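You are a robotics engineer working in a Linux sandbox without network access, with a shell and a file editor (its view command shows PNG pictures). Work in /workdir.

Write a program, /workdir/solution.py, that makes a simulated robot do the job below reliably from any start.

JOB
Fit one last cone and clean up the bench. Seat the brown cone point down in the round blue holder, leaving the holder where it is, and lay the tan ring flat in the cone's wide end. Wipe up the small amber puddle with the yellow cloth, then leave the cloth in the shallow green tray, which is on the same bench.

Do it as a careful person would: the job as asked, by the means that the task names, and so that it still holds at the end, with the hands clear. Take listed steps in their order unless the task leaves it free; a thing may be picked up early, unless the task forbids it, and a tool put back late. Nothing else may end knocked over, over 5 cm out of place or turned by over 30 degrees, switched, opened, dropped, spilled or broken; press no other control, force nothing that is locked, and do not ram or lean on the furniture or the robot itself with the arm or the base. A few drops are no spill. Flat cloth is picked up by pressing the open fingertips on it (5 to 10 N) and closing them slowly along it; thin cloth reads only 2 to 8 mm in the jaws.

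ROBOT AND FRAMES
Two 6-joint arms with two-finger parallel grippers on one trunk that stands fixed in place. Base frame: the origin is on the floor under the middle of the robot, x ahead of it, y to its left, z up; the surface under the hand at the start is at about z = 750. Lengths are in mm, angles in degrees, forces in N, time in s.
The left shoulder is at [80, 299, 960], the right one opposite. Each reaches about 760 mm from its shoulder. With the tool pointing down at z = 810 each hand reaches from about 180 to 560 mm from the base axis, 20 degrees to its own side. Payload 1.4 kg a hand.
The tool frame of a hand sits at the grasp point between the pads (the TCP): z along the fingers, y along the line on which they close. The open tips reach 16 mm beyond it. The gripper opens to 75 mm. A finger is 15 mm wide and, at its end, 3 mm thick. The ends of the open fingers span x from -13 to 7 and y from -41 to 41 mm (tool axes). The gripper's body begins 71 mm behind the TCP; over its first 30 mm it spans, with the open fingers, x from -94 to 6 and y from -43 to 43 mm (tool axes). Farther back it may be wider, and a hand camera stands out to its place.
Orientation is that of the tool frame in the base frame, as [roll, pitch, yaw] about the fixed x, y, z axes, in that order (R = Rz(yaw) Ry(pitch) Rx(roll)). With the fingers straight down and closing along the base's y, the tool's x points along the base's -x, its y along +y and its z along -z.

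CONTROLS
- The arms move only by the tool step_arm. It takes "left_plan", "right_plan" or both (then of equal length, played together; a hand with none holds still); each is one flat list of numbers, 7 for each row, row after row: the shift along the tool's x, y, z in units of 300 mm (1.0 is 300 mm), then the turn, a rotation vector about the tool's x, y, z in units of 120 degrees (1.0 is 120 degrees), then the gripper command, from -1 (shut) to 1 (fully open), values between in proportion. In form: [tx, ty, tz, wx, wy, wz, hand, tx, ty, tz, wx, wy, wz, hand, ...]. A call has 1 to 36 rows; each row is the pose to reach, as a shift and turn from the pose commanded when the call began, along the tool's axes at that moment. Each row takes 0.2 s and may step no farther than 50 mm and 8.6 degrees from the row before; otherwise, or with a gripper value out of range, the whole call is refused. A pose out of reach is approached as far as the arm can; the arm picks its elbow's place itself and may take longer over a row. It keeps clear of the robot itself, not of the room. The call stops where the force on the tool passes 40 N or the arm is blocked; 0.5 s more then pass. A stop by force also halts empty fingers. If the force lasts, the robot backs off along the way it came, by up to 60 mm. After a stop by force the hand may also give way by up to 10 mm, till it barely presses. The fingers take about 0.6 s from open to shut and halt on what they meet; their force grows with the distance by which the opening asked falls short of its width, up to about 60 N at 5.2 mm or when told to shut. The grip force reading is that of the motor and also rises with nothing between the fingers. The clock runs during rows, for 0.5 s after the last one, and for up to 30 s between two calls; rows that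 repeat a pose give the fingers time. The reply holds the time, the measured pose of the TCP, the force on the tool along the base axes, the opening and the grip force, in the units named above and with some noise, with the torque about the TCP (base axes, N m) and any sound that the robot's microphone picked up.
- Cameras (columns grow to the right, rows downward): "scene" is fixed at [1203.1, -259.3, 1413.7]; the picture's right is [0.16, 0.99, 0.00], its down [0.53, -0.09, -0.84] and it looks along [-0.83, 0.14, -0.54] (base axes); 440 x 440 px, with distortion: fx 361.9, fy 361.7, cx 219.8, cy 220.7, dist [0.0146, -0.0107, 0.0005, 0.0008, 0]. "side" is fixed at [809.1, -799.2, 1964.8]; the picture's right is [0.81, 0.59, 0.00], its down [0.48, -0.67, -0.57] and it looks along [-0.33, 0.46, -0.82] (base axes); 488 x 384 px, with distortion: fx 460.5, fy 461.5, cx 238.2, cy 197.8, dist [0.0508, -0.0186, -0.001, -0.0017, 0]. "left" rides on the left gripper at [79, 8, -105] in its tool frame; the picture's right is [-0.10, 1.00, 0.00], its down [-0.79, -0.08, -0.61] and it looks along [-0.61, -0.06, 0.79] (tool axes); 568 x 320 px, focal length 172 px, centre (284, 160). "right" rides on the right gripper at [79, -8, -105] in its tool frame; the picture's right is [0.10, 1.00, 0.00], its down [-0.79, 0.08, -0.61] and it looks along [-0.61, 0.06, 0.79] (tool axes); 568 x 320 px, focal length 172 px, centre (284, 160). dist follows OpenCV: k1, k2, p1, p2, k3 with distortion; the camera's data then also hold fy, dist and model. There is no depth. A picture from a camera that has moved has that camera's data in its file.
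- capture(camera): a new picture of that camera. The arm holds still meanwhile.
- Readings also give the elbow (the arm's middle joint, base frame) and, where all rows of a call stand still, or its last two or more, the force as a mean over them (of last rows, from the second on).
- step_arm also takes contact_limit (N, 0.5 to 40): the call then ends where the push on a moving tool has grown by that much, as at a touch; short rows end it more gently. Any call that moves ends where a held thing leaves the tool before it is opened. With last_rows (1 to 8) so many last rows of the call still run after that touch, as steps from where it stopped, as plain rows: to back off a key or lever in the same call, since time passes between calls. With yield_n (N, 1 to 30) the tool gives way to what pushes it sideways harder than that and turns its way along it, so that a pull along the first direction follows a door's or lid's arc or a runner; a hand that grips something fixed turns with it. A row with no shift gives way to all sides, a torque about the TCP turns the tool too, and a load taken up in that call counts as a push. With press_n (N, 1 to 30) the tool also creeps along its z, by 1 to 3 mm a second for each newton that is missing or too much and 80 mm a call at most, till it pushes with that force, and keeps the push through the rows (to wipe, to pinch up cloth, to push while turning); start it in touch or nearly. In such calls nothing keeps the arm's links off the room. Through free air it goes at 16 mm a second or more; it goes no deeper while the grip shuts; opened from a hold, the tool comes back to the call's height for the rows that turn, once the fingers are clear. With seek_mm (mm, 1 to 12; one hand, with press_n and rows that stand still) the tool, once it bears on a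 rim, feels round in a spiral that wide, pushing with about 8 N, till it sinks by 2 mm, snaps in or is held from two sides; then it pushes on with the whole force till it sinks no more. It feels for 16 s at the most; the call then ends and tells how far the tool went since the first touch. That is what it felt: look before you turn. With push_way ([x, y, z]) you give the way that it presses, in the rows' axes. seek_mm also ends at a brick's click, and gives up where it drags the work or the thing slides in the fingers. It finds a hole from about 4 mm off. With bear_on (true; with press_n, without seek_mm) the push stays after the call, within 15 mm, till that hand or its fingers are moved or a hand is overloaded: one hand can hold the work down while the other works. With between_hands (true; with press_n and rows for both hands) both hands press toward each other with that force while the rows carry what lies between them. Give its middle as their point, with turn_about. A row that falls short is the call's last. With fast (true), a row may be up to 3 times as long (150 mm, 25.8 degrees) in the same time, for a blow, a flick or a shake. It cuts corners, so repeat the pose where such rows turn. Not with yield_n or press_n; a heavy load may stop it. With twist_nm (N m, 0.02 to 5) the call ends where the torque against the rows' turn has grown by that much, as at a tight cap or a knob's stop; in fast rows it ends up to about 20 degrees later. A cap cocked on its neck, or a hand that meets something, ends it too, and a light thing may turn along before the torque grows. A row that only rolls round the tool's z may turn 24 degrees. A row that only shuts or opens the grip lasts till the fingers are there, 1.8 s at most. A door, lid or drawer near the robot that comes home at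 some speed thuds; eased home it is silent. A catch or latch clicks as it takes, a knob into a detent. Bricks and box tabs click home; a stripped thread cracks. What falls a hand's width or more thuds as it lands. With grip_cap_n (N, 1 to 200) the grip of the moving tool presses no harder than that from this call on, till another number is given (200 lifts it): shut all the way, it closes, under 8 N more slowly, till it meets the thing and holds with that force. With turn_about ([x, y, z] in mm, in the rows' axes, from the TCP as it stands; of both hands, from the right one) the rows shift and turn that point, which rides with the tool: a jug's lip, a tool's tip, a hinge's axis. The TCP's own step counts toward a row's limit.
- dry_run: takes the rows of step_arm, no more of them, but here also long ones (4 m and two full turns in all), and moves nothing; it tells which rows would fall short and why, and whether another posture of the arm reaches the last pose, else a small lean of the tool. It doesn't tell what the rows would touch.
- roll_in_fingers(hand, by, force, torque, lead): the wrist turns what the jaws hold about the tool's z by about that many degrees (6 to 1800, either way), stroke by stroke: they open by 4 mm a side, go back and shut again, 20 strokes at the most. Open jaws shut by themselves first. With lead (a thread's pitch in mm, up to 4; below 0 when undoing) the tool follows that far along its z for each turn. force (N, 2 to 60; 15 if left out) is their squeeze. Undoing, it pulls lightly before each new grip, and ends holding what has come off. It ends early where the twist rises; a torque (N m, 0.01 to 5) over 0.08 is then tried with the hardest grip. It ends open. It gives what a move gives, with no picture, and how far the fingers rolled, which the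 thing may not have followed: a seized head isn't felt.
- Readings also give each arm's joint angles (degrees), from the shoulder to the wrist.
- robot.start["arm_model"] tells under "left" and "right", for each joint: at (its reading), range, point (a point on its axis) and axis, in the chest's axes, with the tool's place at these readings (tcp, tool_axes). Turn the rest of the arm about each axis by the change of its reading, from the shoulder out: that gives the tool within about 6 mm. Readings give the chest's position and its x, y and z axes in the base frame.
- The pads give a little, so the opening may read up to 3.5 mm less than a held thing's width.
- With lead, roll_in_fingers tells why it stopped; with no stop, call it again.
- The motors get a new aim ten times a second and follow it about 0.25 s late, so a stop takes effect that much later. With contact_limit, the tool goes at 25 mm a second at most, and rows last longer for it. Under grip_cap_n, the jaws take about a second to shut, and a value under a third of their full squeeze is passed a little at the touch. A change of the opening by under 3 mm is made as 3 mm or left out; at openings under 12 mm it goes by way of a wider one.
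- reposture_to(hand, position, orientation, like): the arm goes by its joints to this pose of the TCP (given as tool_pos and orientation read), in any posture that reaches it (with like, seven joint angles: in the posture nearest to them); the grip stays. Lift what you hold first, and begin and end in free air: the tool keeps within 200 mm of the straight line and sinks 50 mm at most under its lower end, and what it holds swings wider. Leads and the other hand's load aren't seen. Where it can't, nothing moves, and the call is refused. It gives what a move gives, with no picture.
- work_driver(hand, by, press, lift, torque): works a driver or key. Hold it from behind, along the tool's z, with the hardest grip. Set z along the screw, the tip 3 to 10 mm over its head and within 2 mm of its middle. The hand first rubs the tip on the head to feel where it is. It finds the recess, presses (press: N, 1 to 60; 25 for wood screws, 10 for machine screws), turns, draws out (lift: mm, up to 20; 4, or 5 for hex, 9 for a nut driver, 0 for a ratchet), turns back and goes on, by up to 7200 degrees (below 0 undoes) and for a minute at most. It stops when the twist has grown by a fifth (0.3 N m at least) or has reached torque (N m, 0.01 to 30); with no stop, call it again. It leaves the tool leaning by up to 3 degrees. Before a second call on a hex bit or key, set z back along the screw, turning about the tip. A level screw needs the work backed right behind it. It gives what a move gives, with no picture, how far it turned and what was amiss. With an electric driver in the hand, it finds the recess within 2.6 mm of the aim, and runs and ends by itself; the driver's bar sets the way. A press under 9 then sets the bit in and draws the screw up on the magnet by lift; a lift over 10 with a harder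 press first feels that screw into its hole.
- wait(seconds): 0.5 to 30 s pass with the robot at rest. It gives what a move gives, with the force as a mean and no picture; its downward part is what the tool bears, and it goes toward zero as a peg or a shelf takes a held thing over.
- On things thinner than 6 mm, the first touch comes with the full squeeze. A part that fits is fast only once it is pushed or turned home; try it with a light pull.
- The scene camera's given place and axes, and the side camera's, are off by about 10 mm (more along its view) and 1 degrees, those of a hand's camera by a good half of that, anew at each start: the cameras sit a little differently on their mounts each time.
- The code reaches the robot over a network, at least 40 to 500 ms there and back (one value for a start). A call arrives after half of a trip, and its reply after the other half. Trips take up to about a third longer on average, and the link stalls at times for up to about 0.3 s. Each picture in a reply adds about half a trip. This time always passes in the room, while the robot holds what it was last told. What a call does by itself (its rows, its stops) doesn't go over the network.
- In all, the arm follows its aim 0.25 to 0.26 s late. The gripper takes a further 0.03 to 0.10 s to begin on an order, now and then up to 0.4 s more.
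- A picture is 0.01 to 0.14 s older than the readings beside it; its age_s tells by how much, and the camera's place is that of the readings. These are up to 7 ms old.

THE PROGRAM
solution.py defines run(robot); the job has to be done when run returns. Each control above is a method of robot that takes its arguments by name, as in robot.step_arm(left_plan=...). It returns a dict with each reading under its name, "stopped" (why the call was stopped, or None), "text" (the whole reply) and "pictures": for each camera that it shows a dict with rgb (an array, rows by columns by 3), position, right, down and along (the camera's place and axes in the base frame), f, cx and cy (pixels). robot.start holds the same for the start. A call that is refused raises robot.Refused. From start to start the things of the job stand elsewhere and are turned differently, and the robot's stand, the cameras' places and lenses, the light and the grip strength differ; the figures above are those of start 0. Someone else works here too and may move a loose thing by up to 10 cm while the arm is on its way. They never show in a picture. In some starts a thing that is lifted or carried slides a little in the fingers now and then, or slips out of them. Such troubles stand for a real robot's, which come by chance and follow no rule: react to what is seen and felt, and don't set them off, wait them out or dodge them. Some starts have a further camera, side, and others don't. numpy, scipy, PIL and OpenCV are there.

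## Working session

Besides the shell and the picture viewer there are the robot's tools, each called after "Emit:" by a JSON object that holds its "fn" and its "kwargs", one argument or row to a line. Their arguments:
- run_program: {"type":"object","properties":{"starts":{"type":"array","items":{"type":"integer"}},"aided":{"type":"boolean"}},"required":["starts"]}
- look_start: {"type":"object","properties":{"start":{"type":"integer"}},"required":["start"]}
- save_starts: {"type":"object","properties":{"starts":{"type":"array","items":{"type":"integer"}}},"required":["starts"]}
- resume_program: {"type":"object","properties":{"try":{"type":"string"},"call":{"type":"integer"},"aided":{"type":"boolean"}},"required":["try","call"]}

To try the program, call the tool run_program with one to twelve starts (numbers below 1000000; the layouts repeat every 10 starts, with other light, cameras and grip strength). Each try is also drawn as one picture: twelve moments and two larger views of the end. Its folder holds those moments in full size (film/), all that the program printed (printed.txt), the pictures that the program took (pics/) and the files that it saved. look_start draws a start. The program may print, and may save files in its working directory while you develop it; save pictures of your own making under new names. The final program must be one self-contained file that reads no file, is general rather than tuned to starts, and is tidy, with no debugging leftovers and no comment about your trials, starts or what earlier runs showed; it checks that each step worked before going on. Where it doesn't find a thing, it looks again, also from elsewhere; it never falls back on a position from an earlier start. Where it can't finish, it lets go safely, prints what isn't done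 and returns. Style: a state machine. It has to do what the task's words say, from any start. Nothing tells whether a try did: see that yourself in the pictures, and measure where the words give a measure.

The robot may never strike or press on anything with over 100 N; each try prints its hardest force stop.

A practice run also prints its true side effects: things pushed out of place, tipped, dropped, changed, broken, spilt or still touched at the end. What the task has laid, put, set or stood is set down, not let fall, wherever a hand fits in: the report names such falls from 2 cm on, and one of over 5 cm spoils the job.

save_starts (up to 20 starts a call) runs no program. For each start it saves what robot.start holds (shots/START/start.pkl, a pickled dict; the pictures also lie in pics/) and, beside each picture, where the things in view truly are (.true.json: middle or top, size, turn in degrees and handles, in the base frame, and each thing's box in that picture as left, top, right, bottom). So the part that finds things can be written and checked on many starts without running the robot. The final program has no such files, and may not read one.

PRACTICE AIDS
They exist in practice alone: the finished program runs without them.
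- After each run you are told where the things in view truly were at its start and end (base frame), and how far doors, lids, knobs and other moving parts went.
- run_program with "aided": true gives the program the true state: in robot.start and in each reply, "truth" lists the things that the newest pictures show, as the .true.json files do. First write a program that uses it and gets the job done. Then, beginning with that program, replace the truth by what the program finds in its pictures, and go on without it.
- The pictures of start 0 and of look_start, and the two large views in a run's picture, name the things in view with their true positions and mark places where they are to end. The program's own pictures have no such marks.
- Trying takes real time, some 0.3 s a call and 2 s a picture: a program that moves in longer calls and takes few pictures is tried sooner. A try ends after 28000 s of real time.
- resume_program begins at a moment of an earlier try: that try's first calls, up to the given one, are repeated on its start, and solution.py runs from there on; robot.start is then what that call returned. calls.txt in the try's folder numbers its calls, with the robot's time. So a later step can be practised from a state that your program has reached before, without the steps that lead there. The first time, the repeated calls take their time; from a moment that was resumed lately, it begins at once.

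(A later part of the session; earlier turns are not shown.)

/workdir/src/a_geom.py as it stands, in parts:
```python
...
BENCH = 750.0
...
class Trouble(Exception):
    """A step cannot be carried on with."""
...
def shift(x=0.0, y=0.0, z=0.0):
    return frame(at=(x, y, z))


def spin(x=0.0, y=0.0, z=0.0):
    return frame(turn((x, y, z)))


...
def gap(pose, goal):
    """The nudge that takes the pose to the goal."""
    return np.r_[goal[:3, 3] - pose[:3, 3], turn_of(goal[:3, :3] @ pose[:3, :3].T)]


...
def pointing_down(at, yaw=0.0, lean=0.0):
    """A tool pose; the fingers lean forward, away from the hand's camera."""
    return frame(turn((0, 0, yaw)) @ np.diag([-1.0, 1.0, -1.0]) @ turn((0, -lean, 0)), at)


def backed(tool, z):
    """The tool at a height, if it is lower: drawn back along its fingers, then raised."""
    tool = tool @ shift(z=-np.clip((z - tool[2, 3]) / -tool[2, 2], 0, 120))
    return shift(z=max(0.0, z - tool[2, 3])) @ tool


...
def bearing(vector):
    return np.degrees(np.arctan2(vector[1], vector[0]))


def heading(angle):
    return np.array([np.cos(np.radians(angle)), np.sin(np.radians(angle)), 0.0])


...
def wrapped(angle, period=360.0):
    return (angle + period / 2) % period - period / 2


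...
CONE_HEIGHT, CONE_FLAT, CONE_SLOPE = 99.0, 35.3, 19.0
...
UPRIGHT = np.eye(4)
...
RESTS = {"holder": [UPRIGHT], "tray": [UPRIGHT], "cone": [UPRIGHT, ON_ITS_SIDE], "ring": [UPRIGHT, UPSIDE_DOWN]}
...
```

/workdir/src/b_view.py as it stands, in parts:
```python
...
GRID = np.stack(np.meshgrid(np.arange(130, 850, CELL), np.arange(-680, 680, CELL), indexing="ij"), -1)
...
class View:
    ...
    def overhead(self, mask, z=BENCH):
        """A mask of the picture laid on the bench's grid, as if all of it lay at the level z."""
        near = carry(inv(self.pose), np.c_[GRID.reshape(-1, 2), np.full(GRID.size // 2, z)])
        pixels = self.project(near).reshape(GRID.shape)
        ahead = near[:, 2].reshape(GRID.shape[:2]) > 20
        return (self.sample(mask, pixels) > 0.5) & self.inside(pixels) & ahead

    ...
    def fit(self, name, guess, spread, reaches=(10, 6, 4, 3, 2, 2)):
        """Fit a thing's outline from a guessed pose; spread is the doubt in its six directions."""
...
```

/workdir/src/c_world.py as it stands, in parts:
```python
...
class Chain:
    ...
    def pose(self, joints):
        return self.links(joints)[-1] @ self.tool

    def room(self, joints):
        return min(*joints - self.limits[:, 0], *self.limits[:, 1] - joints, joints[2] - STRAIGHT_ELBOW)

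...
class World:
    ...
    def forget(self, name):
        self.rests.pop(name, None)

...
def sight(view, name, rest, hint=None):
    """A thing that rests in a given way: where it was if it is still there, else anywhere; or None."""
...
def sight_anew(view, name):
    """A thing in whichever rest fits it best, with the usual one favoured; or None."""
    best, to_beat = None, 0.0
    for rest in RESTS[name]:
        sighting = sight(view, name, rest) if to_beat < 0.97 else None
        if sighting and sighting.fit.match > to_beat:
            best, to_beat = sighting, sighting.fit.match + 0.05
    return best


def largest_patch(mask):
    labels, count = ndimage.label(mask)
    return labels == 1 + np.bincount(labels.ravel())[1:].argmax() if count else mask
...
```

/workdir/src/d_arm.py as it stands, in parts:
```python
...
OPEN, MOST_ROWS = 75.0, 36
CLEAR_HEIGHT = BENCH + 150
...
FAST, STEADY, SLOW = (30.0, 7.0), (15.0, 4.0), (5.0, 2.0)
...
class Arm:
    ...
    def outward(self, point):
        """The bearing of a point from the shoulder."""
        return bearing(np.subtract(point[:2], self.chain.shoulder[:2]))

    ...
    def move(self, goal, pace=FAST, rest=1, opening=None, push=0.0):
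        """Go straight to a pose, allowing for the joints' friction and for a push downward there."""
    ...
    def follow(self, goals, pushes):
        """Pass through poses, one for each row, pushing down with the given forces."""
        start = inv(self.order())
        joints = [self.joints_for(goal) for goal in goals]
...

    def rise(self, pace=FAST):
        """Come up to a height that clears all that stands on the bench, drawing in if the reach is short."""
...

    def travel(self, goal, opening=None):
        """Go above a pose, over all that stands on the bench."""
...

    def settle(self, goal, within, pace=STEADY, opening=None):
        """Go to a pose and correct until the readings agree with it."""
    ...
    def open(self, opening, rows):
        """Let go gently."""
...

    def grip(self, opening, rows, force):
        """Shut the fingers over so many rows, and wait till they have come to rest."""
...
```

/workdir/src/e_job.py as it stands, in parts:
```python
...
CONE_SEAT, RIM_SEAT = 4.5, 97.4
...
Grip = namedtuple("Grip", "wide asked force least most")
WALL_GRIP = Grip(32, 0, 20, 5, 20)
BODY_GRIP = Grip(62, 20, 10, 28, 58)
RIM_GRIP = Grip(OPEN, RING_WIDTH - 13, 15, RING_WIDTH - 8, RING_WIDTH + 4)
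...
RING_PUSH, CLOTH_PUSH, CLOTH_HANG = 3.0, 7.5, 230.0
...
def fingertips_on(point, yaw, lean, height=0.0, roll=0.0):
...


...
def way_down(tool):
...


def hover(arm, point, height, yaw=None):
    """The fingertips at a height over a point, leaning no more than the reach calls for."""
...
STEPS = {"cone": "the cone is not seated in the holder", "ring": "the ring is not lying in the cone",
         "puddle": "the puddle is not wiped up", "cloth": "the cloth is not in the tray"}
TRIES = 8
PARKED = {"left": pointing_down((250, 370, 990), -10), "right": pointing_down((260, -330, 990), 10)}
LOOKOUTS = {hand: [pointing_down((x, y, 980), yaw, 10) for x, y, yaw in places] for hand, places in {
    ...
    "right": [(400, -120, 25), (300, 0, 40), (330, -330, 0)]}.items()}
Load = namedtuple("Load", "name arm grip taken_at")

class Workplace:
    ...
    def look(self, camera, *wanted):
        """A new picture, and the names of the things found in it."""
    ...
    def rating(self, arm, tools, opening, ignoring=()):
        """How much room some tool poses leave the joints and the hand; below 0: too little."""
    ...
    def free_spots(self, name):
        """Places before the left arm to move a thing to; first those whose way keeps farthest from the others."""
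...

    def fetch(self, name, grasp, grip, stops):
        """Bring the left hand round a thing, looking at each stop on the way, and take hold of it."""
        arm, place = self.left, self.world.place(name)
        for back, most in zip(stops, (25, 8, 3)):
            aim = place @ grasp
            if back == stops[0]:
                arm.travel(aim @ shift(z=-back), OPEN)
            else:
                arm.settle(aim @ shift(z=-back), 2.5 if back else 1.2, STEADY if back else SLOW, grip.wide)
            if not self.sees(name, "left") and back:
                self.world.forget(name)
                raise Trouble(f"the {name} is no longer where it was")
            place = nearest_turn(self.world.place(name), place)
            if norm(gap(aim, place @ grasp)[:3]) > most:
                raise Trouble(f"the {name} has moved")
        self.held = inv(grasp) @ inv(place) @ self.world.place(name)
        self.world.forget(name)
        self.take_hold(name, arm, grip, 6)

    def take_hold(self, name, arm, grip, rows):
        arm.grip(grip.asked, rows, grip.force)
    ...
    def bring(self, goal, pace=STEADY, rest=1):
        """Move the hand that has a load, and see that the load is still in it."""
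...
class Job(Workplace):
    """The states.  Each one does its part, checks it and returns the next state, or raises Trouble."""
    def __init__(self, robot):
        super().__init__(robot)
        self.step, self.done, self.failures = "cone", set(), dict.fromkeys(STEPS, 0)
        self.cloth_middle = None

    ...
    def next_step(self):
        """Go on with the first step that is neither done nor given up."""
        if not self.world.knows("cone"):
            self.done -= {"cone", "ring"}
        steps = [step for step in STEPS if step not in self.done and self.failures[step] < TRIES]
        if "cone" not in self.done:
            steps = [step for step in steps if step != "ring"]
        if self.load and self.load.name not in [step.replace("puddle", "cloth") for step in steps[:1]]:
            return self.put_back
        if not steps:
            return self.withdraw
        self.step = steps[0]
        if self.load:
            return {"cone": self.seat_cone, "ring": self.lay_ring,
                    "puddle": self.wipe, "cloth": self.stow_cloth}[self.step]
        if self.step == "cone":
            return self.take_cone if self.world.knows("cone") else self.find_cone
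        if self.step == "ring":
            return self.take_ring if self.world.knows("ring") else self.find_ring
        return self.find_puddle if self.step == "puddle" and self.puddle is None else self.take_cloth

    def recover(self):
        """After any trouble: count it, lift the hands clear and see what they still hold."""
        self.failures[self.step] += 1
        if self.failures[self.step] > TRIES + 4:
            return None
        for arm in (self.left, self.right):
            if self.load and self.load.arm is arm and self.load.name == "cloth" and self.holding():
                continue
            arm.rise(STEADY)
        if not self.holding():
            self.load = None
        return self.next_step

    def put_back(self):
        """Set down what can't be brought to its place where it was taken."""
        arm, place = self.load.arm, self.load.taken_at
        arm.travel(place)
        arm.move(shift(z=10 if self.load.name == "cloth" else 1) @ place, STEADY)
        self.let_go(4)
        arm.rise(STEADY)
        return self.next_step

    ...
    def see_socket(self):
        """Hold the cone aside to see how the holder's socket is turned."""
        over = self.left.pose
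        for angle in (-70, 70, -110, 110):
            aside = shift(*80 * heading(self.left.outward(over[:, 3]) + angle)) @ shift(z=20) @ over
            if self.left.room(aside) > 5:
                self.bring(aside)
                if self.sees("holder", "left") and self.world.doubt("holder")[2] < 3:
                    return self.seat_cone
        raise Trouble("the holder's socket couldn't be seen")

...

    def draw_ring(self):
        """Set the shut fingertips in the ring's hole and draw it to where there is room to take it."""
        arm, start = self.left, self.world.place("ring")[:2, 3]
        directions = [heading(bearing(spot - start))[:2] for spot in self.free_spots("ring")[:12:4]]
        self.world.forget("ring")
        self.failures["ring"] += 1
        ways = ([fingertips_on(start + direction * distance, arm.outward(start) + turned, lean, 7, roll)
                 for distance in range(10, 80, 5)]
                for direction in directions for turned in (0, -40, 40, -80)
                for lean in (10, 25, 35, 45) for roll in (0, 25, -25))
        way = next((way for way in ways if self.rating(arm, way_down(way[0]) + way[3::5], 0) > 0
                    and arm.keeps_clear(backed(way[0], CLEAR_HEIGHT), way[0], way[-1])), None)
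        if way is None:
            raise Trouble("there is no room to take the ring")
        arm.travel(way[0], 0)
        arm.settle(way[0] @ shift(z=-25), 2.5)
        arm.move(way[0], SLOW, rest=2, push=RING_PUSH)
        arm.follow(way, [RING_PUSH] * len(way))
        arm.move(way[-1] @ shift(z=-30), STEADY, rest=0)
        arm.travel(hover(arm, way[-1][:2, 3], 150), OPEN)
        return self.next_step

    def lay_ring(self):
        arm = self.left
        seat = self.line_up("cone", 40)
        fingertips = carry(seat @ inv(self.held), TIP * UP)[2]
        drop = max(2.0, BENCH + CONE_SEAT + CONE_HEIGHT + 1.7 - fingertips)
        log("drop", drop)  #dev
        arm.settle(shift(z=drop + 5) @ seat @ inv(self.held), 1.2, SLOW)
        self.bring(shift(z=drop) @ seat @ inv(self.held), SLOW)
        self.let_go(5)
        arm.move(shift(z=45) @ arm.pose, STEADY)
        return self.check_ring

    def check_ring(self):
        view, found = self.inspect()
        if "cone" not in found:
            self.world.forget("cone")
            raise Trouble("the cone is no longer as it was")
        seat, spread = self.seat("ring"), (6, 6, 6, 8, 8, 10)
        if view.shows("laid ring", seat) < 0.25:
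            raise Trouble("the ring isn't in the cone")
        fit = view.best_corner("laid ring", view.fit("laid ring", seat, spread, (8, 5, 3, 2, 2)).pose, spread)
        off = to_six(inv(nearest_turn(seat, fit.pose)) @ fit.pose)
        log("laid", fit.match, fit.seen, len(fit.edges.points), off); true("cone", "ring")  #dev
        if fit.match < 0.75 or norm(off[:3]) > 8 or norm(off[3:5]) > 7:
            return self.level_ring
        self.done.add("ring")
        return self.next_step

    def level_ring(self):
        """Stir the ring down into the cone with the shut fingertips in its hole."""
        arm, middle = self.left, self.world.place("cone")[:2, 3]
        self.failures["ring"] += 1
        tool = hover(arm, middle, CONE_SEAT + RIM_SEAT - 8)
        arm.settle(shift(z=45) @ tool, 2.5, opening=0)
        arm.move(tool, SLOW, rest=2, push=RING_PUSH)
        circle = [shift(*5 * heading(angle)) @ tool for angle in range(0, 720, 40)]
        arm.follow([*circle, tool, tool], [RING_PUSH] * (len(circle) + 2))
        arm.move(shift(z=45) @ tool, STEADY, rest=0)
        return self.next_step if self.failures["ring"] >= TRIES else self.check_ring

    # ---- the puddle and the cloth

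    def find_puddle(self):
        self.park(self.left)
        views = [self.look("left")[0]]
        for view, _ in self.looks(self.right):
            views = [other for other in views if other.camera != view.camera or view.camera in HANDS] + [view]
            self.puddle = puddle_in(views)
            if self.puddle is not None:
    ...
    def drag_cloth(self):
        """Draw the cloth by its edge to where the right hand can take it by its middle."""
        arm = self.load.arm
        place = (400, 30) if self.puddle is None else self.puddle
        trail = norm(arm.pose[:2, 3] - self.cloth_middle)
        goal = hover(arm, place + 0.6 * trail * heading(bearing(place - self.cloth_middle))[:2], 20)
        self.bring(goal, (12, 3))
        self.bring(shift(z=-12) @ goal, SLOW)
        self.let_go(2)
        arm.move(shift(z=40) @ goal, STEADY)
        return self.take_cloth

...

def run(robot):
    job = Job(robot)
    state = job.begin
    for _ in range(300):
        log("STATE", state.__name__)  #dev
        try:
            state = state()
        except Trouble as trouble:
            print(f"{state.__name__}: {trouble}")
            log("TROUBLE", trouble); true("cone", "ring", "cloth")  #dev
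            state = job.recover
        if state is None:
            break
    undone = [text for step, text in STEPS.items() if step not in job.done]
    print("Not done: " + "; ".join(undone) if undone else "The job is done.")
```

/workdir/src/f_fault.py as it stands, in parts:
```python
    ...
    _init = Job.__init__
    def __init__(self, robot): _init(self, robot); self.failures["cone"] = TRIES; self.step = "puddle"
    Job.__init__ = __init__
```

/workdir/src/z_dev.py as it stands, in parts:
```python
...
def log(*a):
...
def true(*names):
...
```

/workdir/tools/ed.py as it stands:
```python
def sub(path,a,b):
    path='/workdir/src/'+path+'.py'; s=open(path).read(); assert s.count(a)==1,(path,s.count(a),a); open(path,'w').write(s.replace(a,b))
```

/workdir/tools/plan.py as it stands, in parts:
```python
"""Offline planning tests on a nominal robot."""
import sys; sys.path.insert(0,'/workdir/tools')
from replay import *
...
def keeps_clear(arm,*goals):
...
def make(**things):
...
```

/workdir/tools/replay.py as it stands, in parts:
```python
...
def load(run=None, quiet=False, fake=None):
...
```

```bash
cd /workdir && python3 - <<'EOF'
import sys,re; sys.path.insert(0,'/workdir/tools')
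from ed import sub
sub('c_world','''    best, to_beat = None, 0.0
    for rest in RESTS[name]:
        sighting = sight(view, name, rest) if to_beat < 0.97 else None
        if sighting and sighting.fit.match > to_beat:
            best, to_beat = sighting, sighting.fit.match + 0.05
    return best
''','''    best, to_beat = None, 0.0
    for rest in RESTS[name]:
        sighting = sight(view, name, rest) if to_beat < 0.97 else None
        if sighting:
            merit = sighting.fit.match - 0.01 * abs((sighting.fit.pose @ inv(rest))[2, 3] - BENCH)
            log("anew", view.camera, name, rest[2, 2], sighting.fit.match, merit)  #dev
            if merit > to_beat:
                best, to_beat = sighting, merit + 0.05
    return best
''')
sub('e_job','''    def fetch(self, name, grasp, grip, stops):
        """Bring the left hand round a thing, looking at each stop on the way, and take hold of it."""
''','''    def close_in(self, name, grasp, opening, stops):
        """Bring the left hand toward a grasp of a thing, looking at each stop; returns the thing's pose."""
''')
sub('e_job','''STEADY if back else SLOW, grip.wide)''','''STEADY if back else SLOW, opening)''')
sub('e_job','''                raise Trouble(f"the {name} has moved")
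        self.held = inv(grasp)''','''                raise Trouble(f"the {name} has moved")
        return place

    def fetch(self, name, grasp, grip, stops):
        place = self.close_in(name, grasp, grip.wide, stops)
        self.held = inv(grasp)''')
sub('e_job','''        self.take_hold(name, arm, grip, 6)''','''        self.take_hold(name, self.left, grip, 6)''')
sub('e_job','BODY_GRIP = Grip(62, 20, 10, 28, 58)','BODY_GRIP = Grip(66, 20, 10, 28, 63)')
sub('e_job','''TRIES = 8
''','''# How often a step may be taken up, and how much trouble the whole job may meet.
MOST_TRIES, MOST_TROUBLES = 10, 45
''')
sub('e_job','''        self.step, self.done, self.failures = "cone", set(), dict.fromkeys(STEPS, 0)
''','''        self.step, self.done, self.tries = "cone", set(), dict.fromkeys(STEPS, 0)
''')
sub('e_job','''self.failures[step] < TRIES]''','''self.tries[step] < MOST_TRIES]''')
sub('e_job','''        self.step = steps[0]
''','''        self.step = steps[0]
        self.tries[self.step] += 1
''')
sub('e_job','''        """After any trouble: count it, lift the hands clear and see what they still hold."""
        self.failures[self.step] += 1
        if self.failures[self.step] > TRIES + 4:
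            return None
''','''        """After any trouble: lift the hands clear and see what they still hold."""
''')
sub('e_job','''        arm.rise(STEADY)
        return self.find_cone
''','''        arm.rise(STEADY)
        return self.next_step
''')
sub('e_job','''["holder")[2] < 3:
                    return self.seat_cone'''[1:],'''"holder")[2] < 3:
                    return self.next_step''')
sub('e_job','''        arm.move(shift(z=40) @ goal, STEADY)
        return self.take_cloth''','''        arm.move(shift(z=40) @ goal, STEADY)
        return self.next_step''')
s=open('/workdir/src/e_job.py').read()
a=s.index('    def draw_ring'); b=s.index('    def lay_ring')
s=s[:a]+'''    def draw_ring(self):
        """Set the shut fingertips on the ring and draw it to where there is room to take it."""
        arm, place = self.left, self.world.place("ring")
        start = place[:2, 3]
        directions = [heading(bearing(spot - start))[:2] for spot in self.free_spots("ring")[:12:4]]
        ways = ([fingertips_on(start + direction * distance, arm.outward(start) + turned, lean, 10, roll)
                 for distance in range(8, 80, 5)]
                for direction in directions for turned in (0, -40, 40, -80)
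                for lean in (10, 25, 35, 45) for roll in (0, 25, -25))
        way = next((way for way in ways if self.rating(arm, way_down(way[0]) + way[4::5], 0, ["ring"]) > 0
                    and arm.keeps_clear(backed(way[0], CLEAR_HEIGHT), way[0], way[-1])), None)
        if way is None:
            self.world.forget("ring")
            raise Trouble("there is no room to take the ring")
        found = self.close_in("ring", inv(place) @ way[0], OPEN, (120,))
        way = [shift(*gap(place, found)[:3]) @ tool for tool in way]
        self.world.forget("ring")
        arm.grip(0, 3, WALL_GRIP.force)
        arm.settle(way[0] @ shift(z=-20), 2.5)
        arm.move(way[0], SLOW, rest=2, push=RING_PUSH)
        arm.follow(way, [RING_PUSH] * len(way))
        arm.move(way[-1] @ shift(z=-30), STEADY, rest=0)
        arm.travel(hover(arm, way[-1][:2, 3], 150), OPEN)
        return self.next_step

'''+s[b:]
a=s.index('    def level_ring'); b=s.index('    # ---- the puddle')
s=s[:a]+'''    def lift_ring(self):
        """Take a ring that is perched on the cone's rim across its middle, to set it on the bench again."""
        arm, axis, height = self.left, self.world.place("cone")[:2, 3], CONE_SEAT + CONE_HEIGHT + 0.5
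        view = self.look("left")[0]
        ring = view.overhead(view.masks["ring"], BENCH + height + 3) & (norm(GRID - axis, axis=2) < 60)
        middle = GRID[ring].mean(0)
        tool = hover(arm, middle, height, arm.outward(axis) + wrapped(bearing(middle - axis) - arm.outward(axis), 180))
        arm.settle(shift(z=45) @ tool, 2)
        arm.settle(tool, 1.5, SLOW)
        self.take_hold("ring", arm, RIM_GRIP._replace(least=35, most=OPEN - 4), 6)
        self.bring(shift(z=50) @ tool)
        self.load = self.load._replace(home=shift(*self.free_spots("cone")[0] - middle, 32 - height) @ tool)
        return self.put_back

'''+s[b:]
s=s.replace('''        if fit.match < 0.75 or norm(off[:3]) > 8 or norm(off[3:5]) > 7:
            return self.level_ring''','''        if fit.match < 0.85 or fit.seen < 0.8 or norm(off[:3]) > 8 or norm(off[3:5]) > 7:
            return self.lift_ring''')
s=s.replace('taken_at','home').replace('''"""Set down what can't be brought to its place where it was taken."""''','''"""Set down what can't be brought to its place."""''')
a=s.index('def run(robot)')
s=s[:a]+'''def run(robot):
    job = Job(robot)
    state, troubles = job.begin, 0
    while state and troubles < MOST_TROUBLES:
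        log("STATE", state.__name__)  #dev
        try:
            state = state()
        except Trouble as trouble:
            print(f"{state.__name__}: {trouble}")
            log("TROUBLE", trouble); true("cone", "ring", "cloth")  #dev
            state, troubles = job.recover, troubles + 1
    undone = [text for step, text in STEPS.items() if step not in job.done]
    print("Not done: " + "; ".join(undone) if undone else "The job is done.")
'''
open('/workdir/src/e_job.py','w').write(s)
sub('f_fault','self.failures["cone"] = TRIES','self.tries["cone"] = MOST_TRIES')
EOF
cat > /tmp/t7.py <<'EOF'
import sys; sys.path.insert(0,'/workdir/tools')
from plan import *
job=make(holder=(450,190,30,UPRIGHT))
for lean in (90,105,120):
    print(lean,[(x,z,round(job.left.room(pointing_down((x,420,z),20,lean)))) for x in (450,520,600) for z in (860,920,980)])
for roll in (90,-90,110,-110):
  for yaw in (90,-60):
    print(roll,yaw,[(x,z,round(job.left.room(pointing_down((x,400,z),yaw,15)@spin(x=roll)))) for x in (400,480) for z in (860,920)])
print('back',[(lean,round(job.left.room(pointing_down((330,400,900),20,lean)))) for lean in (-30,-50,-70)])
print('yawed',[(yaw,lean,round(job.left.room(pointing_down((380,400,900),yaw,lean)))) for yaw in (110,-70) for lean in (80,100,120)])
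EOF
python3 /tmp/t7.py
```

```text
90 [(450, 860, -129), (450, 920, -11), (450, 980, 18), (520, 860, -40), (520, 920, 7), (520, 980, 24), (600, 860, 7), (600, 920, 18), (600, 980, 30)]
105 [(450, 860, -325), (450, 920, -240), (450, 980, -104), (520, 860, -241), (520, 920, -146), (520, 980, -51), (600, 860, -104), (600, 920, -51), (600, 980, 1)]
120 [(450, 860, -556), (450, 920, -408), (450, 980, -304), (520, 860, -429), (520, 920, -368), (520, 980, -262), (600, 860, -298), (600, 920, -219), (600, 980, -142)]
90 90 [(400, 860, -189), (400, 920, -82), (480, 860, -93), (480, 920, -21)]
90 -60 [(400, 860, -346), (400, 920, -390), (480, 860, -304), (480, 920, -345)]
-90 90 [(400, 860, -314), (400, 920, -369), (480, 860, -296), (480, 920, -331)]
-90 -60 [(400, 860, -211), (400, 920, -92), (480, 860, -81), (480, 920, -15)]
110 90 [(400, 860, -289), (400, 920, -395), (480, 860, -368), (480, 920, -268)]
110 -60 [(400, 860, -410), (400, 920, -417), (480, 860, -370), (480, 920, -412)]
-110 90 [(400, 860, -382), (400, 920, -426), (480, 860, -356), (480, 920, -387)]
-110 -60 [(400, 860, -251), (400, 920, -417), (480, 860, -341), (480, 920, -252)]
back [(-30, -18), (-50, -225), (-70, -331)]
yawed [(110, 80, -100), (110, 100, -255), (110, 120, -276), (-70, 80, -80), (-70, 100, -246), (-70, 120, -573)]
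```

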